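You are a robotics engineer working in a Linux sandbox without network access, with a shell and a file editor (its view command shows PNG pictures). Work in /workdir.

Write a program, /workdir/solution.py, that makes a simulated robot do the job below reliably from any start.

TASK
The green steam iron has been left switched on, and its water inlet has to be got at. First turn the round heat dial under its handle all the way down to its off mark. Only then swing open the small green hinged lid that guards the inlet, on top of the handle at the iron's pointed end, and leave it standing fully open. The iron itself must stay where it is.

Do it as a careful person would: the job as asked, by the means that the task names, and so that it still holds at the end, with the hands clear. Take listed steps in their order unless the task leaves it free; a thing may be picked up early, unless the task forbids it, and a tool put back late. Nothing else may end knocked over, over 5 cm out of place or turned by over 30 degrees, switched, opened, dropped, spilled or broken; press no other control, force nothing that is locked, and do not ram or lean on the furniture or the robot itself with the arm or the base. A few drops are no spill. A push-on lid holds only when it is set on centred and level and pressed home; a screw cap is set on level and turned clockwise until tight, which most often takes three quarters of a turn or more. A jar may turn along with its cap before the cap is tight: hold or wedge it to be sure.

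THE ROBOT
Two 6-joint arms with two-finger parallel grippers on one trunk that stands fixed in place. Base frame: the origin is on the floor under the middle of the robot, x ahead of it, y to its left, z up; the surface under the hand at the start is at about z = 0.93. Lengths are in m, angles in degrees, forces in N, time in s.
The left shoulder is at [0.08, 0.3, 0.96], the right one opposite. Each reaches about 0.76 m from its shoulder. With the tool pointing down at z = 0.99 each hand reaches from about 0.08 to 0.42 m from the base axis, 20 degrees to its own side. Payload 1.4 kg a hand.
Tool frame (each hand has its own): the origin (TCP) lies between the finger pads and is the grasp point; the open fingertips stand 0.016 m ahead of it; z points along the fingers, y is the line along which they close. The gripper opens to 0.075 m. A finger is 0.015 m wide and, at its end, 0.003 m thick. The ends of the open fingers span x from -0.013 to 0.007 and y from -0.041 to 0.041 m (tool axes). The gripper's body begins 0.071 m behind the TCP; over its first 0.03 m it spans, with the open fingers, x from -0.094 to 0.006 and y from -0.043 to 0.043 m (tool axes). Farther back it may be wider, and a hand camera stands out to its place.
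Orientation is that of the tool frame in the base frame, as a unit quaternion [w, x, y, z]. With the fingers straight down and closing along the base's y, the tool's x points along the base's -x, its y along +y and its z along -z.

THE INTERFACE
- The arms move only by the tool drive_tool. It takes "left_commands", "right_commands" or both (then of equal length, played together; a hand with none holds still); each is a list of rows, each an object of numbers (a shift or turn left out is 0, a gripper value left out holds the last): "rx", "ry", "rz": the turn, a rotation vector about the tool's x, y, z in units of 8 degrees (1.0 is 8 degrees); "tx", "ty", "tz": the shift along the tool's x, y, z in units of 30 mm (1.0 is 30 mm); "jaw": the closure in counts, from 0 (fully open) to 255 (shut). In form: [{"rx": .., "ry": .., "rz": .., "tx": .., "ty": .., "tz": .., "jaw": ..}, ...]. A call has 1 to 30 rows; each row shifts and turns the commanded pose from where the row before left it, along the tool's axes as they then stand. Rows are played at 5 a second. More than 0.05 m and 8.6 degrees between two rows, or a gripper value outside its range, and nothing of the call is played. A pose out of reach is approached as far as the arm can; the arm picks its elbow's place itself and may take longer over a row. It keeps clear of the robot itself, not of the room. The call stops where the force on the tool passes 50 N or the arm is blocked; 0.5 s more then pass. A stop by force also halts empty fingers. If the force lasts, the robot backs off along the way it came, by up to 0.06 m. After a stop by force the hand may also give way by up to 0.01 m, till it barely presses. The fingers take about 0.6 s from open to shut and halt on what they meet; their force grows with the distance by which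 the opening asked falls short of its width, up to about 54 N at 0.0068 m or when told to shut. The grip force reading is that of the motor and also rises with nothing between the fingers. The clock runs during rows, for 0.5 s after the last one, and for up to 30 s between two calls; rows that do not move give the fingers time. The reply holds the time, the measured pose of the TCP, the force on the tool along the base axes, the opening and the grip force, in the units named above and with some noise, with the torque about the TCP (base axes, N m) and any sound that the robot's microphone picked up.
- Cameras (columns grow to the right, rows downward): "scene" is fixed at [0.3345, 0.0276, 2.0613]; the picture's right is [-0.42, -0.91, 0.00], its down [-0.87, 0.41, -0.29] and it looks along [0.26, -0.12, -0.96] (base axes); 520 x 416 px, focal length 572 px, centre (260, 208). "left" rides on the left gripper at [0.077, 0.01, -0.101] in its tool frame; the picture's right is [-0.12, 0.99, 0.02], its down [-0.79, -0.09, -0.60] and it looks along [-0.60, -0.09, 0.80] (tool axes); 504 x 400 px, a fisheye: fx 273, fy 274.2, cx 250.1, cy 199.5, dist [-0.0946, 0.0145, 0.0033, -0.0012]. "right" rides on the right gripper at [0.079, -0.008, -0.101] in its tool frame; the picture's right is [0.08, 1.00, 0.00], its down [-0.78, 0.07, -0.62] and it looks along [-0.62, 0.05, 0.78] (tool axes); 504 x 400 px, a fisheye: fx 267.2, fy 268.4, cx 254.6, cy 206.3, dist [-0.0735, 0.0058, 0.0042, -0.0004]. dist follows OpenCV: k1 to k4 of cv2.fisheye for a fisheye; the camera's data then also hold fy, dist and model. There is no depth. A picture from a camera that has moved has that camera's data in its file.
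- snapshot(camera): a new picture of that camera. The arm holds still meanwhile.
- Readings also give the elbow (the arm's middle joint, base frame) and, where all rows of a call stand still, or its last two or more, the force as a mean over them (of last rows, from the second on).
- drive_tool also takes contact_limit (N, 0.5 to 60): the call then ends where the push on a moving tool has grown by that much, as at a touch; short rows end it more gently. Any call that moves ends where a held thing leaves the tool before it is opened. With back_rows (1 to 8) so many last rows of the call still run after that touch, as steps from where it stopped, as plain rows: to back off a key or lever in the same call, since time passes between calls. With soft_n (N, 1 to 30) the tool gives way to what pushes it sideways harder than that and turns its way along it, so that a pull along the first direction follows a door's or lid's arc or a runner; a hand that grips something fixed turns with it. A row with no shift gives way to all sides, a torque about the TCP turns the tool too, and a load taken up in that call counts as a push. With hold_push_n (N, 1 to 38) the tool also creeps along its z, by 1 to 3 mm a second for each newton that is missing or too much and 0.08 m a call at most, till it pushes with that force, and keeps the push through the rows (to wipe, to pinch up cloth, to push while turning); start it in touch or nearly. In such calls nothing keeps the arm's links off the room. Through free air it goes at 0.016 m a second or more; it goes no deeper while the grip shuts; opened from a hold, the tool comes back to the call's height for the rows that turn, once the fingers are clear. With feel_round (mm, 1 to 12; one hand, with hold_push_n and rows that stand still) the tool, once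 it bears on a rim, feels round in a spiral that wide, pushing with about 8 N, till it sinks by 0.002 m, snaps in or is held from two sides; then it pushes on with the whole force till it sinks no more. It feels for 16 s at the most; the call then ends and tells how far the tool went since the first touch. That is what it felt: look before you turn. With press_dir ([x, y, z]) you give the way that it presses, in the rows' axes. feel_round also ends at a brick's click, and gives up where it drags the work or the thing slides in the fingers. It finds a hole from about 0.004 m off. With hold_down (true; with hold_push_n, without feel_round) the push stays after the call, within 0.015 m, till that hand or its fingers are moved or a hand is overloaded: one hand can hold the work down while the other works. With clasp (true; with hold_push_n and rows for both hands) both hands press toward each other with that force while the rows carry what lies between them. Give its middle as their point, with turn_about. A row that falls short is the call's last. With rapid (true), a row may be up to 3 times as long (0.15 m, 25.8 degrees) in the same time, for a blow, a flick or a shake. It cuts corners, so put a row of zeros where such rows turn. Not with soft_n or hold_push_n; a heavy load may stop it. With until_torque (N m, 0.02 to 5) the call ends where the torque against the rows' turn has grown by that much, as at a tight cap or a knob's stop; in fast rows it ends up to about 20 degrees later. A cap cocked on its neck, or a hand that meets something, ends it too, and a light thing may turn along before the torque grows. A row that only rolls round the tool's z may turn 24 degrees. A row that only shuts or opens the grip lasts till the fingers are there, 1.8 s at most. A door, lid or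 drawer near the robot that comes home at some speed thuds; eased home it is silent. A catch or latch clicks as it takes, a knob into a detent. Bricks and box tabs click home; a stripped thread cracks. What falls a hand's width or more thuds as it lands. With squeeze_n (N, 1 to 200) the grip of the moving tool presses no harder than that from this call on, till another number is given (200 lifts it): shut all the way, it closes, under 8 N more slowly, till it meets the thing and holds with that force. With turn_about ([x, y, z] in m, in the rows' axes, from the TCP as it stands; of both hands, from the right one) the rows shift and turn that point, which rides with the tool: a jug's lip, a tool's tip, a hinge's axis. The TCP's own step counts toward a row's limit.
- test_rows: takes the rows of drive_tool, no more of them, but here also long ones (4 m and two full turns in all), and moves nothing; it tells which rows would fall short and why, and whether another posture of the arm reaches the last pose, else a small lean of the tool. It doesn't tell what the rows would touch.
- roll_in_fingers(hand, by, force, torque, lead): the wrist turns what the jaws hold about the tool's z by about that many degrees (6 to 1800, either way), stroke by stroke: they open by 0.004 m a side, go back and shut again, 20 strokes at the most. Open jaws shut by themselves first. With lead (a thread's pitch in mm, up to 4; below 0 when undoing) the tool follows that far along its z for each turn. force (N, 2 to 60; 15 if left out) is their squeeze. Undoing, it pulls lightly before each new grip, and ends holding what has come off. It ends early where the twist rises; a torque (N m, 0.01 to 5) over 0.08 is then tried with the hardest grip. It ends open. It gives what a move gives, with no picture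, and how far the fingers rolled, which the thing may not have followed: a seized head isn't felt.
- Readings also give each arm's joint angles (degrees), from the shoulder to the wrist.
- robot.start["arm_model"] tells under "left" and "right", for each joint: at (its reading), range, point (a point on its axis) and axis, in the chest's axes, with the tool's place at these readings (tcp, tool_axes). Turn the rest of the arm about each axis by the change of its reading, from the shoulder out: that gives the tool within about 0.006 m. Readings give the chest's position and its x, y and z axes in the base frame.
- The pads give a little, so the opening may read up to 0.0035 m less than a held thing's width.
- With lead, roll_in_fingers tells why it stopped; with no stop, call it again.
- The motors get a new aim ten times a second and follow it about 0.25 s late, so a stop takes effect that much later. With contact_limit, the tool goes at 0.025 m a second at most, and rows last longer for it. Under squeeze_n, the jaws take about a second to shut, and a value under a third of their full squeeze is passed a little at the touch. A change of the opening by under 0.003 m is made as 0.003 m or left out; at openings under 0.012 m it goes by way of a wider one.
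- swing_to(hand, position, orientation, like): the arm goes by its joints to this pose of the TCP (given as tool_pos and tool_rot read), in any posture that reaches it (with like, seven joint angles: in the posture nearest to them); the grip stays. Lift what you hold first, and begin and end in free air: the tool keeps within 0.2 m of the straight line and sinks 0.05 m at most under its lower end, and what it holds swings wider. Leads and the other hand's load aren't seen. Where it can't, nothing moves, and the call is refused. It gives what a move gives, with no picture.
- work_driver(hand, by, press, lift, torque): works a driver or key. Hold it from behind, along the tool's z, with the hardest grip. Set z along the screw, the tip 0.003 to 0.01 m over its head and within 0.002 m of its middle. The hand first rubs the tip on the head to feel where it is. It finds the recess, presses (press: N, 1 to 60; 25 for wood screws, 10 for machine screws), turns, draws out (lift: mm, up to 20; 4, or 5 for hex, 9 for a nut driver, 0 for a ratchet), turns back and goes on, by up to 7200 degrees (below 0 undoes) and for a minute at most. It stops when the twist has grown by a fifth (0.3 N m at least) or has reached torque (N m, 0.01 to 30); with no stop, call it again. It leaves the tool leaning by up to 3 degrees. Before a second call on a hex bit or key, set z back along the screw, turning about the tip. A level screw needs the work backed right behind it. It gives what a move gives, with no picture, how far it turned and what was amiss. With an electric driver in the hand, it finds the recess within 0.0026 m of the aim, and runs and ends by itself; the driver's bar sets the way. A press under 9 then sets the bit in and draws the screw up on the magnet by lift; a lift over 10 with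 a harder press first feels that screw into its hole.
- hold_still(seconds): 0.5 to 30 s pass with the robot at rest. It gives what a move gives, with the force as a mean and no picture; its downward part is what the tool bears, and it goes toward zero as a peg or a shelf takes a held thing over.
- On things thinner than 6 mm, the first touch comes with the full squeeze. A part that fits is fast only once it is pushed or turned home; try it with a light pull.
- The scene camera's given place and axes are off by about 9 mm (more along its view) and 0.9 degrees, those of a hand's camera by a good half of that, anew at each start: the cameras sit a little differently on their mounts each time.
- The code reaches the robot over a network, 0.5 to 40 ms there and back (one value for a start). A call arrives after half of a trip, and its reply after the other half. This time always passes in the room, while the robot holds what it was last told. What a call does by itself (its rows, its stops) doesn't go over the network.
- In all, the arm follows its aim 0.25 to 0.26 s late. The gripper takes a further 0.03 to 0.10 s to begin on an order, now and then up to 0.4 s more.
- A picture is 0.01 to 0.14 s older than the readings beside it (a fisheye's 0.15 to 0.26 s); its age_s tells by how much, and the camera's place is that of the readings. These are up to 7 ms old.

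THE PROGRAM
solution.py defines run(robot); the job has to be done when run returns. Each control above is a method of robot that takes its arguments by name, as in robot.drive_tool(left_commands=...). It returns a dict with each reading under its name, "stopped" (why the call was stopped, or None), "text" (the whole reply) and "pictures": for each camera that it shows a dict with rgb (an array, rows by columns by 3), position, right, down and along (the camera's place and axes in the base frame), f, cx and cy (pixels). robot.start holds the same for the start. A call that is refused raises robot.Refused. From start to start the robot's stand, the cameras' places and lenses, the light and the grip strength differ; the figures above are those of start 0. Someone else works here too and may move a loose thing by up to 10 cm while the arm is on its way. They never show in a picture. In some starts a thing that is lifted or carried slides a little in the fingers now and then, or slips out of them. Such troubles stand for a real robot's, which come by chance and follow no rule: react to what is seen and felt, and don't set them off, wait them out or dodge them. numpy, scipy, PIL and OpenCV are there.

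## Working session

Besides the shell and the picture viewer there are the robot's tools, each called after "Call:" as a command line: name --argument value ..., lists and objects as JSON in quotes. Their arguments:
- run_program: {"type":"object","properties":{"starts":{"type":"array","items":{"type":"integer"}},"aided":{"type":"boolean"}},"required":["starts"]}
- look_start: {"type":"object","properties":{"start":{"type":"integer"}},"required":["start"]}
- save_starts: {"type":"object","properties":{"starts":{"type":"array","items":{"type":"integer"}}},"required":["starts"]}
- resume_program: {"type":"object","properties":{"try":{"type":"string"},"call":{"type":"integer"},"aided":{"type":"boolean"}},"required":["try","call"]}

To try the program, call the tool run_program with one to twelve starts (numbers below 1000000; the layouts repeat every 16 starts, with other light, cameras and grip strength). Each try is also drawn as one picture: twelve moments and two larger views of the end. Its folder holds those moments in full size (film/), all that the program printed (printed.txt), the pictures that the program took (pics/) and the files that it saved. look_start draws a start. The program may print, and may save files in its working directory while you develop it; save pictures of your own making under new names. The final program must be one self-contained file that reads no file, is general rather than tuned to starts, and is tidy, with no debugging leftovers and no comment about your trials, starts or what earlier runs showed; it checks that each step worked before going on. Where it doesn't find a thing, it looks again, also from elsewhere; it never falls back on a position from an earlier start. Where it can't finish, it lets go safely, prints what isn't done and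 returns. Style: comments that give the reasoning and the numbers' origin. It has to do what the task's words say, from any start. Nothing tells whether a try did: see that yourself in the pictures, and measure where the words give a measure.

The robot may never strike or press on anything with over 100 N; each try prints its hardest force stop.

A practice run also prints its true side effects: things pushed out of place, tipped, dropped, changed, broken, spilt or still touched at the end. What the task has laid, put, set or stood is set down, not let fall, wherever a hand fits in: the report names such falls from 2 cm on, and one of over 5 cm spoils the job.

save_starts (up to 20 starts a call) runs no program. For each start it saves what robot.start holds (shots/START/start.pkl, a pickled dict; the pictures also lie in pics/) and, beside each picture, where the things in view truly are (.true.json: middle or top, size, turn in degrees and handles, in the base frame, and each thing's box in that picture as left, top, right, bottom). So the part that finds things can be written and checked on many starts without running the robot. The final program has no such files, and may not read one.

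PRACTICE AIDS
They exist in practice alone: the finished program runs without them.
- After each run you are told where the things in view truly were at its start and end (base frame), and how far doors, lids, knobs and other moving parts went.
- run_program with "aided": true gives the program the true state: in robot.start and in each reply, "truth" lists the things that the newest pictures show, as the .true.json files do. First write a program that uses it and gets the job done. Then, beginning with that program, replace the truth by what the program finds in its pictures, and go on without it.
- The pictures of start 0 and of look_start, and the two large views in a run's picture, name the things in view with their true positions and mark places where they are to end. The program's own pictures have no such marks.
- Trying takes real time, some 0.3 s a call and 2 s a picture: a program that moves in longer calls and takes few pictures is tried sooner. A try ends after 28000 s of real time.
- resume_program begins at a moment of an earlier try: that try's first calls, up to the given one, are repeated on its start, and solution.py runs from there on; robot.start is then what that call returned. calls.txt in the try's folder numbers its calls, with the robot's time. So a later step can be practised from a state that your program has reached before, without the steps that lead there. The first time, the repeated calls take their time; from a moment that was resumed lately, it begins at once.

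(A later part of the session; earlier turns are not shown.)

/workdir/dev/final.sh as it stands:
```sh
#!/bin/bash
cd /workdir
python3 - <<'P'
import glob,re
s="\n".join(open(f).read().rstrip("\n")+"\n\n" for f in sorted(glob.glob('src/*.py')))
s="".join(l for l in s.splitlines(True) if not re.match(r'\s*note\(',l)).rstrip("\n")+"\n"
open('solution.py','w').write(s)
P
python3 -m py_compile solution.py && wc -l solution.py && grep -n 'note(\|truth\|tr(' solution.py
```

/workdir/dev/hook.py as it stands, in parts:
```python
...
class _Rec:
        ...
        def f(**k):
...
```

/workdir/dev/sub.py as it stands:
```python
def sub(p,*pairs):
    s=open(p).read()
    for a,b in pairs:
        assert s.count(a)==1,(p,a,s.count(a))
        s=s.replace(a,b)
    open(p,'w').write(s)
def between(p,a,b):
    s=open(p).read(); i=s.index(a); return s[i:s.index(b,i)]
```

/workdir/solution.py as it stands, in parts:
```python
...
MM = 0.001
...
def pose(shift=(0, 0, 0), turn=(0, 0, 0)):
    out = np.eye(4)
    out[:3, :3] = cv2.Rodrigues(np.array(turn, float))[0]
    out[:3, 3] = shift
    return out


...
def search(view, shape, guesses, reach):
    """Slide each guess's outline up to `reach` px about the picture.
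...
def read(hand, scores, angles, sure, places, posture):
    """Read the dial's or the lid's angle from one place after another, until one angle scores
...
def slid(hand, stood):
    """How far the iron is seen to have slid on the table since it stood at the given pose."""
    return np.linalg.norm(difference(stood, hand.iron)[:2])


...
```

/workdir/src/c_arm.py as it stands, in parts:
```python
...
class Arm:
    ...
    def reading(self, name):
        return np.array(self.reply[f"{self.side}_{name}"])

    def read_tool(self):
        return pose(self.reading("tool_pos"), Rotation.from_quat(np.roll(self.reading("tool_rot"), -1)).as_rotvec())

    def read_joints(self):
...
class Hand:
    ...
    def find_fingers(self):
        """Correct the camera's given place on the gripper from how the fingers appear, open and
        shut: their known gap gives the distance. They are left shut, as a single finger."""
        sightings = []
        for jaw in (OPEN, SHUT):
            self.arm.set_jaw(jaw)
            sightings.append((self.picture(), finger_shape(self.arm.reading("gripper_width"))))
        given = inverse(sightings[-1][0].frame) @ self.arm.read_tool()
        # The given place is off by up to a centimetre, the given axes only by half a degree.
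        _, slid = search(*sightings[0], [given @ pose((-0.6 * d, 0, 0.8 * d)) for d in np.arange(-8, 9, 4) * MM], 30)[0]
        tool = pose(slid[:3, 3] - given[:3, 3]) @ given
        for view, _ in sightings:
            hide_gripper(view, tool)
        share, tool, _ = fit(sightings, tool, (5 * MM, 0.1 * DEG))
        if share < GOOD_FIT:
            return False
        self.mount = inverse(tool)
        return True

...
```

```bash
cd /workdir && python3 - <<'E'
exec(open('dev/sub.py').read())
sub('src/c_arm.py',
("""        return pose(self.reading("tool_pos"), Rotation.from_quat(np.roll(self.reading("tool_rot"), -1)).as_rotvec())
""","""        turn = Rotation.from_quat(np.roll(self.reading("tool_rot"), -1))
        return pose(self.reading("tool_pos"), turn.as_rotvec())
"""),
("""        _, slid = search(*sightings[0], [given @ pose((-0.6 * d, 0, 0.8 * d)) for d in np.arange(-8, 9, 4) * MM], 30)[0]
        tool = pose(slid[:3, 3] - given[:3, 3]) @ given
""","""        along_view = [given @ pose((-0.6 * d, 0, 0.8 * d)) for d in np.arange(-8, 9, 4) * MM]
        _, found = search(*sightings[0], along_view, 30)[0]
        tool = pose(found[:3, 3] - given[:3, 3]) @ given
"""))
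E
dev/final.sh; awk 'length>114{print FILENAME": "FNR": "length}' solution.py; grep -n -i 'start \|trial\|earlier\| runs\? \|practice' solution.py; sed -n '/^def stroke/,/^LID_VIEWS/p' solution.py
```

```text
1148 solution.py
130:        """For eight directions: how much more edge runs that way than across it (half size)."""
918:    and halves when they run ahead. At the stop they stall under `least` N or more, or only creep
990:        # inwards while it runs that way, to keep them off the rim, and never points back to the nose.
1125:        """Do a step; after a mishap, draw back and start from a new search for the iron."""
def stroke(hand, posture, path, stop_from, push, rise, least, most):
    """Push the fingertips along a path (a point to each mm) until they stand at a stop, which is
    expected from the point `stop_from` on. Returns whether they met it.

    The arm is too soft to do that by position alone, so a force is added, which push(force, point
    number) turns into a vector. It grows by up to `rise` N a step, to `most` N, while the tips lag,
    and halves when they run ahead. At the stop they stall under `least` N or more, or only creep
    on under 2 N more than the way there has needed."""
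    def progress():
        distances = np.linalg.norm(path - hand.where(), axis=1)
        return distances.argmin(), distances.min()

    (here, _), force, needed, stalls, stood = progress(), 0, least, 0, hand.iron
    for _ in range(60):
        # The joints must lead along the path, not with each look's small correction: a lead that
        # swaps sides changes the push by up to 5 N at once.
        before, goal = here, min(here + 4, len(path) - 1)
        hand.move([hand.at(path[goal], *posture)], 2 * MM, push(force, goal),
                  hand.at(2 * path[goal] - path[here], *posture))
        hand.look()
        here, astray = progress()
        if astray > 10 or here == len(path) - 1:
            return False    # slipped off
        if before < stop_from:
            needed = max(needed, force)
        stalls = stalls + 1 if here <= before and force >= (least if here >= stop_from else most) else 0
        # To the camera, the arm's unread give looks like sliding of up to 0.4 mm for each newton.
        sliding = slid(hand, stood) > (4 + 0.4 * np.linalg.norm(hand.arm.push)) * MM
        if stalls == 2 or force > needed + 2 or sliding:
            return here >= stop_from
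        lag = goal - here
        force = force / 2 if lag < -3 else np.clip(force + rise * lag / 4, 0, most)
    return False


def bring_to_stop(hand, posture, way_left, push):
    """Look, push and look again, a little harder each time, until a part stands at its stop.
    Pictures give its angle to 2 degrees as a rule and to 5 at worst. So it is there when that is
    seen and the stop was felt, or when it is nearly seen and a further push has changed nothing."""
    stood, before, felt_stop = hand.iron, np.inf, True
    for attempt in range(6):
        left = way_left(hand, posture)
        if (left <= 2 and felt_stop) or max(left, before) <= 5:
            return
        if slid(hand, stood) > MOVED:
            raise Hopeless("the iron slides away sooner than its part gives")
        if attempt < 5:
            before, felt_stop = left, push(hand, posture, max(left, 0), attempt)
    raise Unfinished(f"it still stands {left:.0f} degrees from its stop")


# ---------------------------------------------------------------------------
# The two steps
# ---------------------------------------------------------------------------

DIAL_VIEWS = [(35, -70, 60), (25, -60, 35), (60, -80, 45), (45, -110, 90), (30, -50, 28)]
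# Steeper than 25 degrees the fingers would meet the handle, flatter than 18 their wedge would lie
# on the rim; beyond these headings the gripper or the camera would meet the handle's posts.
DIAL_POSTURES = [(heading, pitch, FLAT) for pitch in (23, 21, 19) for heading in (95, 101, 86, 78, 70)]
DIAL_SPAN = [(-24, 12, 7), (5, -26, 7)]


def dial_setting(hand, posture):
    # Both ribs together score about 0.28, one alone at most 0.15.
    return read(hand, dial_scores, np.arange(-12, DIAL_RANGE + 12), 0.24, DIAL_VIEWS, posture)


def push_rib(hand, posture, setting, attempt):
    """The dial is too flat, and too close under the handle, to be gripped and turned. So the shut
    fingers are set on its face behind a rib, and push that clockwise, round the heel's side."""
    radius, behind, height = 27, 17, DIAL_TOP + 3    # the tips' middle trails the rib by 17 degrees
    rib = max(angle for angle in RIBS_AT_OFF + min(setting, DIAL_RANGE) if angle <= 300)
    angles = np.arange(rib + behind + 17, RIBS_AT_OFF[1] + behind - 20, -1 / radius / DEG) * DEG
    spokes = np.c_[np.cos(angles), np.sin(angles), 0 * angles]
    path = radius * spokes + (0, 0, height)

    def push(force, number):
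        # Along x the arm is soft, and would spring far if the tips slipped off. So the push leans
        # inwards while it runs that way, to keep them off the rim, and never points back to the nose.
        along = np.minimum(np.cross(spokes[number], (0, 0, 1)), (0, 1, 1))
        inwards = (1 + 0.3 * force) * along[0] ** 2 + 0.3 * (np.linalg.norm(hand.where()[:2]) - radius)
        # Pressing down keeps the tips from riding over the rib, and the iron from sliding.
        press = min(7 + 3 * attempt + force, 16)
        return force * along - inwards * spokes[number] - (0, 0, press)

    try:
        # Come in from the pointed end's side: the cord may hang over the handle further back.
        hand.move([hand.at((35, -55, 25), *posture), hand.at((24, -30, 19), *posture)], 10 * MM)
        go_and_look(hand, path[0] + (0, 0, 10), posture, 6 * MM)
        hand.move([hand.at(path[0] - (0, 0, 2), *posture)], 3 * MM)
        hand.move([hand.at(path[0], *posture)], 3 * MM, push(0, 0) * (0, 0, 1))
        # An easy dial goes along with the tips before they touch the rib, and is at its stop sooner.
        return stroke(hand, posture, path, (setting - 20) * DEG * radius, push, 1, min(4 * attempt, 12), 18)
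    finally:
        # Let off where the tips stand and lift them, so that they don't drag the dial back.
        x, y, _ = hand.where()
        hand.move([hand.at((x, y, height), *posture)], 3 * MM)
        hand.move([hand.at((x, y - 2, 17), *posture)], 3 * MM)
        hand.move([hand.at((x + 15, -45, 20), *posture), hand.at((25, -65, 30), *posture)], 8 * MM)


LID_VIEWS = [(120, -65, 55), (120, -95, 75), (115, -50, 40), (110, -70, 95)]
```

Call:
run_program --starts '[2000,2001,2002,2003,2004,2005,2006,2007,2008,2009,2010,2011]' --aided false

```text
start 2000: the program ran to its end; ended at 126 s after 99 calls; force stops 0; side effects: none; picture: runs/037_start2000/film.png
truly, at the start (base frame, m): iron heat dial middle [0.679, -0.029, 0.996], turned to 90.0 degrees (shut 0.0, open 270.0); iron filler lid middle [0.668, -0.138, 1.041], turned to 15.0 degrees (shut 0.0, open 85.0); measuring jug middle [0.442, -0.413, 1.007], turned -46.0 degrees
truly, at the end (base frame, m): iron heat dial middle [0.679, -0.03, 0.996], turned to 0.0 degrees (shut 0.0, open 270.0); iron filler lid middle [0.669, -0.13, 1.064], turned to 85.0 degrees (shut 0.0, open 85.0); measuring jug middle [0.442, -0.413, 1.007], turned -46.0 degrees
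truly, parts that move: iron heat dial turns from 0 (shut) to 270 (open) degrees: 90 at the start, -0 to 90 on the way, 0 at the end; iron filler lid turns from 0 (shut) to 85 (open) degrees: 15 at the start, 14.8 to 85 on the way, 85 at the end; iron steam button slides from 0 (shut) to 5 (open) mm: -0 at the start, -0 to -0 on the way, -0 at the end; iron spray button slides from 0 (shut) to 5 (open) mm: -0 at the start, -0 to -0 on the way, -0 at the end
The dial is off and the lid stands fully open.

start 2001: the program ran to its end; ended at 114 s after 95 calls; force stops 0; side effects: none; picture: runs/037_start2001/film.png
truly, at the start (base frame, m): iron heat dial middle [0.682, 0.048, 0.913], turned to 90.0 degrees (shut 0.0, open 270.0); iron filler lid middle [0.67, -0.052, 0.954], turned to 15.0 degrees (shut 0.0, open 85.0); steam iron middle [0.68, 0.031, 0.913], turned -96.0 degrees; flap pocket middle [0.791, -0.321, 0.857], its own corners [[0.711, -0.146, 0.854], [0.604, -0.274, 0.854], [0.834, -0.482, 0.856], [0.957, -0.333, 0.857]], 100% lying open; iron spray button middle [0.675, -0.015, 0.965], slid to -0.0 (shut 0.0, open 0.004); iron steam button middle [0.678, 0.012, 0.971], slid to -0.0 (shut 0.0, open 0.004); mobile phone middle [0.571, 0.675, 0.857], turned -68.0 degrees
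truly, at the end (base frame, m): iron heat dial middle [0.682, 0.047, 0.913], turned to 0.0 degrees (shut 0.0, open 270.0); iron filler lid middle [0.671, -0.045, 0.975], turned to 85.0 degrees (shut 0.0, open 85.0); steam iron middle [0.68, 0.031, 0.913], turned -96.0 degrees; iron steam button middle [0.678, 0.012, 0.971], slid to -0.0 (shut 0.0, open 0.004); mobile phone middle [0.571, 0.675, 0.857], turned -68.0 degrees; iron spray button middle [0.675, -0.015, 0.965], slid to -0.0 (shut 0.0, open 0.004)
truly, parts that move: iron heat dial turns from 0 (shut) to 270 (open) degrees: 90 at the start, -0 to 90 on the way, 0 at the end; iron filler lid turns from 0 (shut) to 85 (open) degrees: 15 at the start, 14.8 to 85 on the way, 85 at the end; iron spray button slides from 0 (shut) to 4 (open) mm: -0 at the start, -0 to -0 on the way, -0 at the end; iron steam button slides from 0 (shut) to 4 (open) mm: -0 at the start, -0 to -0 on the way, -0 at the end
The dial is off and the lid stands fully open.

start 2002: the program ran to its end; ended at 181 s after 139 calls; force stops 0; side effects: none; picture: runs/037_start2002/film.png
truly, at the start (base frame, m): iron heat dial middle [0.715, -0.021, 0.971], turned to 90.0 degrees (shut 0.0, open 270.0); iron filler lid middle [0.712, -0.127, 1.015], turned to 15.0 degrees (shut 0.0, open 85.0); measuring jug middle [0.515, -0.431, 0.982], turned 137.0 degrees; mobile phone middle [0.474, 0.621, 0.912], turned -88.0 degrees
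truly, at the end (base frame, m): iron heat dial middle [0.728, 0.01, 0.971], turned to 41.6 degrees (shut 0.0, open 270.0); iron filler lid middle [0.694, -0.091, 1.014], turned to 12.7 degrees (shut 0.0, open 85.0); mobile phone middle [0.474, 0.621, 0.912], turned -88.0 degrees; measuring jug middle [0.515, -0.431, 0.982], turned 137.0 degrees
truly, parts that move: iron heat dial turns from 0 (shut) to 270 (open) degrees: 90 at the start, 41.6 to 90 on the way, 41.6 at the end; iron filler lid turns from 0 (shut) to 85 (open) degrees: 15 at the start, 12.7 to 15 on the way, 12.7 at the end; iron steam button slides from 0 (shut) to 5 (open) mm: -0 at the start, -0 to -0 on the way, -0 at the end; iron spray button slides from 0 (shut) to 5 (open) mm: -0 at the start, -0 to -0 on the way, -0 at the end
The dial isn't off, so the lid was left alone: the iron slides away sooner than its part gives.

start 2003: the program ran to its end; ended at 129 s after 104 calls; force stops 0; side effects: none; picture: runs/037_start2003/film.png
truly, at the start (base frame, m): iron heat dial middle [0.682, -0.014, 0.965], turned to 90.0 degrees (shut 0.0, open 270.0); iron filler lid middle [0.679, -0.12, 1.009], turned to 15.0 degrees (shut 0.0, open 85.0); measuring jug middle [0.468, -0.415, 0.976], turned 32.0 degrees
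truly, at the end (base frame, m): iron heat dial middle [0.683, -0.014, 0.965], turned to 0.0 degrees (shut 0.0, open 270.0); iron filler lid middle [0.679, -0.112, 1.031], turned to 85.0 degrees (shut 0.0, open 85.0); measuring jug middle [0.468, -0.415, 0.976], turned 32.0 degrees
truly, parts that move: iron heat dial turns from 0 (shut) to 270 (open) degrees: 90 at the start, -0 to 90.1 on the way, 0 at the end; iron filler lid turns from 0 (shut) to 85 (open) degrees: 15 at the start, 14.8 to 85 on the way, 85 at the end; iron steam button slides from 0 (shut) to 5 (open) mm: -0 at the start, -0 to -0 on the way, -0 at the end; iron spray button slides from 0 (shut) to 5 (open) mm: -0 at the start, -0 to -0 on the way, -0 at the end
The dial is off and the lid stands fully open.

start 2004: the program ran to its end; ended at 152 s after 134 calls; force stops 0; side effects: none; picture: runs/037_start2004/film.png
truly, at the start (base frame, m): iron heat dial middle [0.652, 0.044, 0.879], turned to 90.0 degrees (shut 0.0, open 270.0); iron filler lid middle [0.656, -0.053, 0.92], turned to 15.0 degrees (shut 0.0, open 85.0); measuring jug middle [0.497, -0.381, 0.89], turned 75.0 degrees; mobile phone middle [0.418, 0.604, 0.825], turned -59.0 degrees; steam iron middle [0.653, 0.028, 0.88], turned -88.0 degrees; iron cord middle [0.778, 0.29, 0.856]; iron steam button middle [0.653, 0.009, 0.936], slid to -0.0 (shut 0.0, open 0.004); iron spray button middle [0.654, -0.017, 0.931], slid to -0.0 (shut 0.0, open 0.004); lining piece middle [0.797, 0.43, 0.822], its own corners [[0.645, 0.53, 0.822], [0.672, 0.308, 0.822], [0.94, 0.339, 0.824], [0.915, 0.555, 0.822]], 96% lying open
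truly, at the end (base frame, m): iron heat dial middle [0.653, 0.044, 0.879], turned to 0.0 degrees (shut 0.0, open 270.0); iron filler lid middle [0.656, -0.046, 0.94], turned to 85.0 degrees (shut 0.0, open 85.0); measuring jug middle [0.497, -0.381, 0.89], turned 75.0 degrees; mobile phone middle [0.418, 0.604, 0.825], turned -59.0 degrees; steam iron middle [0.653, 0.028, 0.88], turned -88.0 degrees; iron cord middle [0.779, 0.292, 0.856]; iron steam button middle [0.654, 0.009, 0.936], slid to -0.0 (shut 0.0, open 0.004); iron spray button middle [0.655, -0.017, 0.931], slid to -0.0 (shut 0.0, open 0.004); lining piece middle [0.797, 0.43, 0.822], its own corners [[0.645, 0.529, 0.822], [0.672, 0.309, 0.822], [0.939, 0.339, 0.824], [0.914, 0.555, 0.822]], 96% lying open
truly, parts that move: iron heat dial turns from 0 (shut) to 270 (open) degrees: 90 at the start, -0 to 90 on the way, 0 at the end; iron filler lid turns from 0 (shut) to 85 (open) degrees: 15 at the start, 14.8 to 85 on the way, 85 at the end; iron steam button slides from 0 (shut) to 4 (open) mm: -0 at the start, -0 to -0 on the way, -0 at the end; iron spray button slides from 0 (shut) to 4 (open) mm: -0 at the start, -0 to -0 on the way, -0 at the end
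The dial is off and the lid stands fully open.

start 2005: the program ran to its end; ended at 121 s after 103 calls; force stops 0; side effects: none; picture: runs/037_start2005/film.png
truly, at the start (base frame, m): iron heat dial middle [0.7, 0.062, 0.893], turned to 90.0 degrees (shut 0.0, open 270.0); iron filler lid middle [0.707, -0.036, 0.934], turned to 15.0 degrees (shut 0.0, open 85.0); measuring jug middle [0.53, -0.356, 0.903], turned 21.0 degrees; steam iron middle [0.701, 0.046, 0.893], turned -86.0 degrees; mobile phone middle [0.46, 0.695, 0.838], turned -82.0 degrees; iron steam button middle [0.703, 0.027, 0.95], slid to -0.0 (shut 0.0, open 0.004); iron cord middle [0.821, 0.306, 0.868]; iron spray button middle [0.705, 0.0, 0.945], slid to -0.0 (shut 0.0, open 0.004)
truly, at the end (base frame, m): iron heat dial middle [0.701, 0.062, 0.893], turned to 0.1 degrees (shut 0.0, open 270.0); iron filler lid middle [0.707, -0.029, 0.954], turned to 85.0 degrees (shut 0.0, open 85.0); measuring jug middle [0.53, -0.356, 0.903], turned 21.0 degrees; steam iron middle [0.701, 0.046, 0.893], turned -86.0 degrees; mobile phone middle [0.46, 0.695, 0.838], turned -82.0 degrees; iron steam button middle [0.703, 0.027, 0.95], slid to -0.0 (shut 0.0, open 0.004); iron cord middle [0.819, 0.307, 0.87]; iron spray button middle [0.705, 0.0, 0.945], slid to -0.0 (shut 0.0, open 0.004)
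truly, parts that move: iron heat dial turns from 0 (shut) to 270 (open) degrees: 90 at the start, -0 to 90 on the way, 0.1 at the end; iron filler lid turns from 0 (shut) to 85 (open) degrees: 15 at the start, 14.8 to 85 on the way, 85 at the end; iron steam button slides from 0 (shut) to 4 (open) mm: -0 at the start, -0 to -0 on the way, -0 at the end; iron spray button slides from 0 (shut) to 4 (open) mm: -0 at the start, -0 to -0 on the way, -0 at the end
The dial is off and the lid stands fully open.

start 2006: the program ran to its end; ended at 189 s after 135 calls; force stops 0; side effects: iron was pushed out of place; picture: runs/037_start2006/film.png
truly, at the start (base frame, m): iron heat dial middle [0.677, -0.048, 0.987], turned to 90.0 degrees (shut 0.0, open 270.0); iron filler lid middle [0.673, -0.156, 1.031], turned to 15.0 degrees (shut 0.0, open 85.0); measuring jug middle [0.457, -0.495, 0.998], turned 163.0 degrees; mobile phone middle [0.495, 0.59, 0.927], turned -132.0 degrees
truly, at the end (base frame, m): iron heat dial middle [0.636, -0.097, 0.987], turned to 31.7 degrees (shut 0.0, open 270.0); iron filler lid middle [0.616, -0.202, 1.031], turned to 14.3 degrees (shut 0.0, open 85.0); mobile phone middle [0.495, 0.59, 0.927], turned -132.0 degrees; measuring jug middle [0.457, -0.495, 0.998], turned 163.0 degrees
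truly, parts that move: iron heat dial turns from 0 (shut) to 270 (open) degrees: 90 at the start, 31.7 to 90 on the way, 31.7 at the end; iron filler lid turns from 0 (shut) to 85 (open) degrees: 15 at the start, 14.3 to 15 on the way, 14.3 at the end; iron steam button slides from 0 (shut) to 5 (open) mm: -0 at the start, -0 to -0 on the way, -0 at the end; iron spray button slides from 0 (shut) to 5 (open) mm: -0 at the start, -0 to -0 on the way, -0 at the end
The dial isn't off, so the lid was left alone: the iron slides away sooner than its part gives.

start 2007: the program ran to its end; ended at 128 s after 109 calls; force stops 0; side effects: none; picture: runs/037_start2007/film.png
truly, at the start (base frame, m): iron heat dial middle [0.202, -0.835, 1.012], turned to 90.0 degrees (shut 0.0, open 270.0); iron filler lid middle [0.092, -0.841, 1.058], turned to 15.0 degrees (shut 0.0, open 85.0)
truly, at the end (base frame, m): iron heat dial middle [0.201, -0.835, 1.012], turned to 0.0 degrees (shut 0.0, open 270.0); iron filler lid middle [0.1, -0.841, 1.08], turned to 85.0 degrees (shut 0.0, open 85.0)
truly, parts that move: iron heat dial turns from 0 (shut) to 270 (open) degrees: 90 at the start, -0 to 90 on the way, 0 at the end; iron filler lid turns from 0 (shut) to 85 (open) degrees: 15 at the start, 14.8 to 85 on the way, 85 at the end; iron steam button slides from 0 (shut) to 5 (open) mm: -0 at the start, -0 to -0 on the way, -0 at the end; iron spray button slides from 0 (shut) to 5 (open) mm: -0 at the start, -0 to -0 on the way, -0 at the end
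The dial is off and the lid stands fully open.

start 2008: the program ran to its end; ended at 126 s after 103 calls; force stops 0; side effects: none; picture: runs/037_start2008/film.png
truly, at the start (base frame, m): iron heat dial middle [0.697, -0.048, 0.966], turned to 90.0 degrees (shut 0.0, open 270.0); iron filler lid middle [0.685, -0.154, 1.01], turned to 15.0 degrees (shut 0.0, open 85.0)
truly, at the end (base frame, m): iron heat dial middle [0.697, -0.048, 0.966], turned to 0.0 degrees (shut 0.0, open 270.0); iron filler lid middle [0.686, -0.146, 1.032], turned to 85.0 degrees (shut 0.0, open 85.0)
truly, parts that move: iron heat dial turns from 0 (shut) to 270 (open) degrees: 90 at the start, -0 to 90 on the way, 0 at the end; iron filler lid turns from 0 (shut) to 85 (open) degrees: 15 at the start, 14.8 to 85 on the way, 85 at the end; iron steam button slides from 0 (shut) to 5 (open) mm: -0 at the start, -0 to -0 on the way, -0 at the end; iron spray button slides from 0 (shut) to 5 (open) mm: -0 at the start, -0 to -0 on the way, -0 at the end
The dial is off and the lid stands fully open.

start 2009: the program ran to its end; ended at 186 s after 145 calls; force stops 0; side effects: none; picture: runs/037_start2009/film.png
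truly, at the start (base frame, m): iron heat dial middle [0.722, 0.036, 0.886], turned to 90.0 degrees (shut 0.0, open 270.0); iron filler lid middle [0.719, -0.062, 0.926], turned to 15.0 degrees (shut 0.0, open 85.0); measuring jug middle [0.548, -0.244, 0.896], turned 61.0 degrees; mobile phone middle [0.548, 0.602, 0.832], turned -125.0 degrees; steam iron middle [0.722, 0.02, 0.886], turned -92.0 degrees; iron cord middle [0.838, 0.286, 0.865]; iron steam button middle [0.721, 0.001, 0.943], slid to -0.0 (shut 0.0, open 0.004)
truly, at the end (base frame, m): iron heat dial middle [0.723, 0.035, 0.886], turned to 0.0 degrees (shut 0.0, open 270.0); iron filler lid middle [0.719, -0.055, 0.946], turned to 85.0 degrees (shut 0.0, open 85.0); measuring jug middle [0.548, -0.244, 0.896], turned 61.0 degrees; mobile phone middle [0.548, 0.602, 0.832], turned -125.0 degrees
truly, parts that move: iron heat dial turns from 0 (shut) to 270 (open) degrees: 90 at the start, -0 to 90 on the way, 0 at the end; iron filler lid turns from 0 (shut) to 85 (open) degrees: 15 at the start, 14.7 to 85 on the way, 85 at the end; iron steam button slides from 0 (shut) to 4 (open) mm: -0 at the start, -0 to -0 on the way, -0 at the end; iron spray button slides from 0 (shut) to 4 (open) mm: -0 at the start, -0 to -0 on the way, -0 at the end
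The dial is off and the lid stands fully open.

start 2010: the program ran to its end; ended at 126 s after 111 calls; force stops 0; side effects: none; picture: runs/037_start2010/film.png
truly, at the start (base frame, m): iron heat dial middle [0.718, -0.054, 0.912], turned to 90.0 degrees (shut 0.0, open 270.0); iron filler lid middle [0.708, -0.153, 0.953], turned to 15.0 degrees (shut 0.0, open 85.0); measuring jug middle [0.521, -0.308, 0.922], turned 132.0 degrees; mobile phone middle [0.61, 0.605, 0.856], turned -104.0 degrees
truly, at the end (base frame, m): iron heat dial middle [0.718, -0.054, 0.912], turned to 0.0 degrees (shut 0.0, open 270.0); iron filler lid middle [0.709, -0.146, 0.973], turned to 85.0 degrees (shut 0.0, open 85.0); measuring jug middle [0.521, -0.308, 0.922], turned 132.0 degrees; mobile phone middle [0.61, 0.605, 0.856], turned -104.0 degrees
truly, parts that move: iron heat dial turns from 0 (shut) to 270 (open) degrees: 90 at the start, -0 to 90 on the way, 0 at the end; iron filler lid turns from 0 (shut) to 85 (open) degrees: 15 at the start, 14.8 to 85 on the way, 85 at the end; iron steam button slides from 0 (shut) to 4 (open) mm: -0 at the start, -0 to -0 on the way, -0 at the end; iron spray button slides from 0 (shut) to 4 (open) mm: -0 at the start, -0 to -0 on the way, -0 at the end
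The dial is off and the lid stands fully open.

start 2011: the program ran to its end; ended at 124 s after 94 calls; force stops 0; side effects: none; picture: runs/037_start2011/film.png
truly, at the start (base frame, m): iron heat dial middle [0.7, 0.047, 0.996], turned to 90.0 degrees (shut 0.0, open 270.0); iron filler lid middle [0.703, -0.062, 1.041], turned to 15.0 degrees (shut 0.0, open 85.0); measuring jug middle [0.521, -0.344, 1.008], turned 60.0 degrees
truly, at the end (base frame, m): iron heat dial middle [0.701, 0.047, 0.996], turned to 0.0 degrees (shut 0.0, open 270.0); iron filler lid middle [0.703, -0.054, 1.064], turned to 85.0 degrees (shut 0.0, open 85.0); measuring jug middle [0.521, -0.344, 1.008], turned 60.0 degrees
truly, parts that move: iron heat dial turns from 0 (shut) to 270 (open) degrees: 90 at the start, -0 to 90 on the way, 0 at the end; iron filler lid turns from 0 (shut) to 85 (open) degrees: 15 at the start, 14.8 to 85 on the way, 85 at the end; iron steam button slides from 0 (shut) to 5 (open) mm: -0 at the start, -0 to -0 on the way, -0 at the end; iron spray button slides from 0 (shut) to 5 (open) mm: -0 at the start, -0 to -0 on the way, -0 at the end
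The dial is off and the lid stands fully open.
```

```bash
cd /workdir && cp solution.py dev/clean_v2.py && mkdir -p dev/src_v2 && cp src/*.py dev/src_v2/ && cat src/*.py dev/hook.py > solution.py; python3 -c "
import json;print(json.load(open('runs/037_start2006/pics/'+sorted(f for f in __import__('os').listdir('runs/037_start2006/pics') if f.endswith('json'))[20])).keys())"
```

```text
dict_keys(['position', 'right', 'down', 'along', 'f', 'cx', 'cy', 'fy', 'dist', 'model', 'age_s'])
```

Call:
run_program --starts '[2002,2006]' --aided true

```text
start 2002: the program ran to its end; ended at 281 s after 202 calls; force stops 1, the hardest at 91 N; side effects: none; picture: runs/038_start2002/film.png
truly, at the start (base frame, m): iron heat dial middle [0.715, -0.021, 0.971], turned to 90.0 degrees (shut 0.0, open 270.0); iron filler lid middle [0.712, -0.127, 1.015], turned to 15.0 degrees (shut 0.0, open 85.0); measuring jug middle [0.515, -0.431, 0.982], turned 137.0 degrees; mobile phone middle [0.474, 0.621, 0.912], turned -88.0 degrees
truly, at the end (base frame, m): iron heat dial middle [0.755, -0.023, 0.971], turned to 0.0 degrees (shut 0.0, open 270.0); iron filler lid middle [0.725, -0.118, 1.037], turned to 85.0 degrees (shut 0.0, open 85.0); measuring jug middle [0.515, -0.431, 0.982], turned 137.0 degrees
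truly, parts that move: iron heat dial turns from 0 (shut) to 270 (open) degrees: 90 at the start, 0 to 90 on the way, 0 at the end; iron filler lid turns from 0 (shut) to 85 (open) degrees: 15 at the start, 14.5 to 85 on the way, 85 at the end; iron steam button slides from 0 (shut) to 5 (open) mm: -0 at the start, -0 to -0 on the way, -0 at the end; iron spray button slides from 0 (shut) to 5 (open) mm: -0 at the start, -0 to -0 on the way, -0 at the end
TROUBLE {'why': 'the arm met something on its way'}
TROUBLE {'why': "the iron isn't where it was seen before"}
The dial is off and the lid stands fully open.

start 2006: the program ran to its end; ended at 188 s after 137 calls; force stops 0; side effects: iron was pushed out of place; picture: runs/038_start2006/film.png
truly, at the start (base frame, m): iron heat dial middle [0.677, -0.048, 0.987], turned to 90.0 degrees (shut 0.0, open 270.0); iron filler lid middle [0.673, -0.156, 1.031], turned to 15.0 degrees (shut 0.0, open 85.0); measuring jug middle [0.457, -0.495, 0.998], turned 163.0 degrees; mobile phone middle [0.495, 0.59, 0.927], turned -132.0 degrees
truly, at the end (base frame, m): iron heat dial middle [0.641, -0.098, 0.987], turned to 30.5 degrees (shut 0.0, open 270.0); iron filler lid middle [0.622, -0.203, 1.031], turned to 13.7 degrees (shut 0.0, open 85.0); mobile phone middle [0.495, 0.59, 0.927], turned -132.0 degrees; measuring jug middle [0.457, -0.495, 0.998], turned 163.0 degrees
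truly, parts that move: iron heat dial turns from 0 (shut) to 270 (open) degrees: 90 at the start, 30.5 to 90 on the way, 30.5 at the end; iron filler lid turns from 0 (shut) to 85 (open) degrees: 15 at the start, 13.7 to 15 on the way, 13.7 at the end; iron steam button slides from 0 (shut) to 5 (open) mm: -0 at the start, -0 to -0 on the way, -0 at the end; iron spray button slides from 0 (shut) to 5 (open) mm: -0 at the start, -0 to -0 on the way, -0 at the end
TROUBLE {'why': "the iron isn't where it was seen before"}
TROUBLE {'why': 'the iron slides away sooner than its part gives'}
The dial isn't off, so the lid was left alone: the iron slides away sooner than its part gives.
```

```bash
cd /workdir && for s in 2002 2006; do grep -m4 calib runs/038_start$s/trace.txt | tail -1 | cut -c35-130; grep '^ *f \|STOPPED\|TROUBLE\|TEXT' runs/038_start$s/trace.txt | sed 's/ 1[2-5]\.[0-9] \[/ [/' | cut -c3-130 | awk 'NR>=7 && NR<=36'; echo; done
```

```text
]   calib size 0.961 off [-0.  -0.1 -0.2 -1.6 -0.1  3.2] iron [724.2 -19.5 972.8] hd -91.2 tilt 
  f 5.2 5/60 off 3 [ -3.  -23.9   7.4] F [ 6.6 -3.8 12.1] 89.8 [0.715, -0.021, 0.969] slid [-2.1 -0.4  2.4] 0.76
  f 5.8 5/60 off 3 [ -3.1 -23.8   7.4] F [ 7.8 -6.1 13.5] 89.7 [0.715, -0.021, 0.969] slid [-2.2 -0.3  2.3] 0.74
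  f 6.8 6/60 off 3 [ -3.2 -23.8   7.4] F [ 6.4 -3.2 14.8] 89.6 [0.715, -0.021, 0.969] slid [-2.1 -0.3  2.6] 0.76
  f 7.5 6/60 off 3 [ -3.3 -23.8   7.4] F [ 7.3 -6.  15.1] 89.5 [0.715, -0.021, 0.969] slid [-2.2 -0.2  2.8] 0.77
  f 8.5 5/60 off 3 [ -3.2 -23.8   7.4] F [ 8.9 -5.5 16.4] 89.4 [0.715, -0.021, 0.969] slid [-2.5 -0.3  3.2] 0.78
  f 9.8 6/60 off 3 [ -3.3 -23.7   7.2] F [11.4 -9.5 16.3] 89.2 [0.715, -0.021, 0.969] slid [-2.4 -0.5  3.5] 0.77
  f 10.5 6/60 off 3 [ -3.5 -23.7   7.3] F [11.  -7.5 17.5] 88.9 [0.715, -0.021, 0.969] slid [-2.3 -0.4  3.4] 0.75
  f 11.5 6/60 off 3 [ -3.5 -23.6   7.4] F [13.1 -9.9 16.6] 88.8 [0.715, -0.021, 0.969] slid [-2.7 -0.4  3.2] 0.75
  f 12.5 6/60 off 3 [ -3.8 -23.6   7.3] F [12.5 -8.3 17.6] 88.3 [0.715, -0.021, 0.969] slid [-2.5 -0.3  3.2] 0.73
  f 13.5 6/60 off 3 [ -3.9 -23.5   7.4] F [ 14.1 -12.1  16.5] 88.1 [0.715, -0.021, 0.969] slid [-2.7 -0.4  3. ] 0.78
  f 14.5 20/60 off 4 [-19.6 -24.1   7.5] F [ 9.1 -2.8 13.5] 66.2 [0.715, -0.021, 0.969] slid [-4.6 -1.1  3.5] 0.79
STOPPED 56 stopped in row 3 (right hand): the force on the tool passed its limit at 91 N (the readings are from after the stop);
TEXT 56 stopped in row 3 (right hand): the force on the tool passed its limit at 91 N (the readings are from after the stop); th
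TROUBLE {'why': 'the arm met something on its way'}
TEXT 61 right hand out of reach, approached as far as the arm can: row 5 (row 5: joint 4 at its end (1 is at the shoulder); shor
TEXT 63 right hand out of reach, approached as far as the arm can: row 15 (row 15: the arm can't take that pose from this postur
TROUBLE {'why': "the iron isn't where it was seen before"}
TEXT 69 right hand out of reach, approached as far as the arm can: row 27 (row 27: joint 4 at its end (1 is at the shoulder); sh
TEXT 80 right hand out of reach, approached as far as the arm can: row 10 (row 10: joint 4 at its end (1 is at the shoulder); sh
  f 0.0 0/48 off 2 [ -8.8 -26.2   6.8] F [-0.4 -8.4  6.8] 66.1 [0.748, -0.022, 0.969] slid [-0.8  1.   0.5] 0.63
  f 1.0 0/48 off 2 [ -9.1 -25.    6.7] F [ 1.5 -5.   8.3] 66.1 [0.748, -0.022, 0.969] slid [1.4 1.  0.7] 0.65
  f 2.0 0/48 off 2 [ -9.  -24.8   6.6] F [ 1.8 -5.4  9.7] 66.1 [0.748, -0.022, 0.969] slid [1.1 1.  0.2] 0.64
  f 3.0 0/48 off 2 [ -9.4 -24.3   6.4] F [ 2.3 -8.9  9.9] 66.0 [0.748, -0.022, 0.969] slid [ 1.   0.7 -0.2] 0.63
  f 4.0 0/48 off 2 [ -9.8 -23.5   6.6] F [ 3.  -2.6 11.9] 66.0 [0.748, -0.022, 0.969] slid [ 0.8  0.7 -0.4] 0.64
  f 5.0 1/48 off 2 [-10.1 -23.2   6.5] F [ 3.9 -7.6 12.5] 65.9 [0.748, -0.022, 0.969] slid [ 0.3  0.5 -0.4] 0.65
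  f 5.8 2/48 off 2 [-11.3 -22.7   6.5] F [ 4.3 -6.7 12.4] 65.9 [0.748, -0.022, 0.969] slid [ 0.8  0.8 -0.5] 0.65
  f 6.5 5/48 off 2 [-13.7 -21.3   6.6] F [ 5.  -2.7 14.1] 65.8 [0.748, -0.022, 0.969] slid [0.8 0.8 0. ] 0.66
  f 6.8 5/48 off 2 [-13.8 -21.2   6.4] F [ 4.1 -8.5 13.7] 65.8 [0.748, -0.022, 0.969] slid [ 0.7  1.  -0. ] 0.63
  f 7.8 5/48 off 2 [-13.9 -21.1   6.4] F [ 5.6 -4.7 15. ] 65.5 [0.748, -0.022, 0.969] slid [ 0.7  1.3 -0.1] 0.63
  f 8.8 6/48 off 2 [-14.  -21.    6.5] F [ 4.7 -9.8 14.9] 65.1 [0.748, -0.022, 0.969] slid [ 0.6  1.3 -0.3] 0.65

]   calib size 0.968 off [-0.   0.  -0.2 -1.3 -0.4 -2.5] iron [684.5 -49.  986.5] hd -91.4 tilt 
  f 5.0 4/60 off 3 [ -2.6 -23.8   7.9] F [ 6.3 -5.3 12.1] 89.8 [0.677, -0.049, 0.985] slid [-1.5 -0.2  2. ] 0.78
  f 6.0 4/60 off 3 [ -2.6 -23.9   7.9] F [ 6.7 -3.9 14.5] 89.7 [0.677, -0.049, 0.985] slid [-1.6  0.   2.1] 0.71
  f 7.0 4/60 off 3 [ -2.7 -23.8   7.8] F [ 8.6 -6.3 14. ] 89.6 [0.677, -0.049, 0.985] slid [-1.7  0.1  2.3] 0.75
  f 8.0 5/60 off 3 [ -2.7 -23.8   7.9] F [ 9.1 -7.9 16. ] 89.4 [0.677, -0.049, 0.985] slid [-1.9 -0.1  2.4] 0.72
  f 8.8 5/60 off 3 [ -2.8 -23.7   7.9] F [ 9.  -6.3 17. ] 89.3 [0.677, -0.049, 0.985] slid [-2.  -0.2  2.7] 0.77
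  f 9.8 5/60 off 3 [ -3.  -23.8   7.8] F [10.  -7.  16.5] 89.0 [0.677, -0.049, 0.985] slid [-2.1 -0.3  2.7] 0.75
  f 10.8 5/60 off 3 [ -3.1 -23.7   7.8] F [11.9 -9.7 16.1] 88.6 [0.677, -0.049, 0.985] slid [-2.2 -0.2  2.5] 0.75
  f 11.8 5/60 off 3 [ -3.4 -23.5   7.9] F [ 12.7 -10.2  16.6] 87.8 [0.677, -0.049, 0.985] slid [-2.2 -0.2  2.6] 0.76
  f 12.8 23/60 off 11 [-27.3 -26.8   7.4] F [ 5.7 -3.7 12.4] 65.5 [0.677, -0.045, 0.985] slid [-12.3  -4.8  -5.9] 0.85
[s22 c56 0.19] [ 20.2 -74.8  46.5]   TROUBLE {'why': "the iron isn't where it was seen before"}
  f 0.0 1/48 off 1 [-10.3 -24.    7.9] F [ 3.  -4.   7.1] 65.5 [0.618, -0.101, 0.985] slid [-1.   0.4  1.7] 0.79
  f 0.8 2/48 off 2 [-11.1 -22.8   7.8] F [ 2.4 -3.2  6.9] 65.5 [0.618, -0.101, 0.985] slid [-1.   0.5  2. ] 0.80
  f 1.5 3/48 off 2 [-11.8 -21.8   7.8] F [ 3.4 -3.5  9. ] 65.4 [0.618, -0.101, 0.985] slid [-1.1  0.4  1.9] 0.76
  f 2.2 4/48 off 3 [-12.7 -20.9   7.9] F [ 2.3 -2.6  9.6] 65.4 [0.618, -0.101, 0.985] slid [-1.1  0.5  2.1] 0.81
  f 3.0 5/48 off 3 [-13.3 -20.3   7.9] F [ 3.8 -6.1  9.6] 65.1 [0.618, -0.101, 0.985] slid [-1.2  0.3  1.3] 0.79
  f 3.8 5/48 off 3 [-13.4 -20.3   7.9] F [ 5.1 -5.2 11.8] 65.1 [0.618, -0.101, 0.985] slid [-1.3  0.2  1.5] 0.79
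  f 4.8 6/48 off 3 [-14.1 -19.6   7.9] F [ 5.1 -6.7 12. ] 63.0 [0.618, -0.101, 0.985] slid [-1.1  0.4  1.5] 0.79
  f 5.5 8/48 off 3 [-15.2 -18.5   7.9] F [ 5.3 -6.3 12.3] 59.8 [0.618, -0.101, 0.985] slid [-1.2  0.5  1.6] 0.80
  f 6.0 12/48 off 3 [-17.5 -15.9   7.8] F [ 4.9 -6.4 13.3] 52.6 [0.618, -0.101, 0.985] slid [-1.   0.5  1.5] 0.84
  f 6.0 16/48 off 3 [-19.4 -13.5   7.8] F [ 4.8 -7.6 13.4] 46.5 [0.618, -0.101, 0.985] slid [-0.9  0.4  1.6] 0.83
  f 6.0 20/48 off 3 [-21.8 -10.5   7.9] F [ 5.3 -7.1 13. ] 39.8 [0.619, -0.101, 0.985] slid [-1.5  1.8  1.8] 0.84
  f 6.0 22/48 off 2 [-22.9  -9.    7.8] F [ 4.6 -7.5 13.2] 36.3 [0.621, -0.1, 0.985] slid [-2.2  4.   1.9] 0.83
  f 6.5 22/48 off 2 [-23.3  -8.7   7.8] F [ 2.5 -8.2 12.8] 35.6 [0.625, -0.099, 0.985] slid [-3.   7.4  2. ] 0.80
  f 7.5 23/48 off 3 [-23.1  -8.1   7.8] F [ 2.7 -7.4 13.8] 34.1 [0.63, -0.099, 0.985] slid [-4.7 12.5  2.4] 0.77
  f 0.0 2/33 off 0 [-22.3 -14.6   7.9] F [ 3.2 -4.7 10. ] 33.8 [0.63, -0.098, 0.985] slid [0.4 1.  1. ] 0.84
  f 0.5 4/33 off 1 [-23.6 -12.4   7.9] F [ 2.3 -4.8 11. ] 33.7 [0.63, -0.098, 0.985] slid [0.4 1.  1.3] 0.82
  f 1.0 8/33 off 0 [-25.2  -9.6   7.9] F [ 0.9 -4.9 12.4] 33.5 [0.63, -0.098, 0.985] slid [-0.2  1.   1.4] 0.84
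  f 1.0 9/33 off 0 [-25.7  -8.1   7.8] F [ 3.9 -7.1 11.4] 33.3 [0.63, -0.098, 0.985] slid [-0.5  1.1  1.3] 0.82
  f 1.8 9/33 off 0 [-25.8  -8.    7.8] F [ 3.5 -8.7 13.3] 33.2 [0.63, -0.098, 0.985] slid [-0.4  1.3  1.3] 0.83
  f 2.8 9/33 off 0 [-25.8  -8.    7.9] F [ 2.4 -8.6 13.6] 32.9 [0.632, -0.098, 0.985] slid [-0.5  2.9  1.6] 0.85
```

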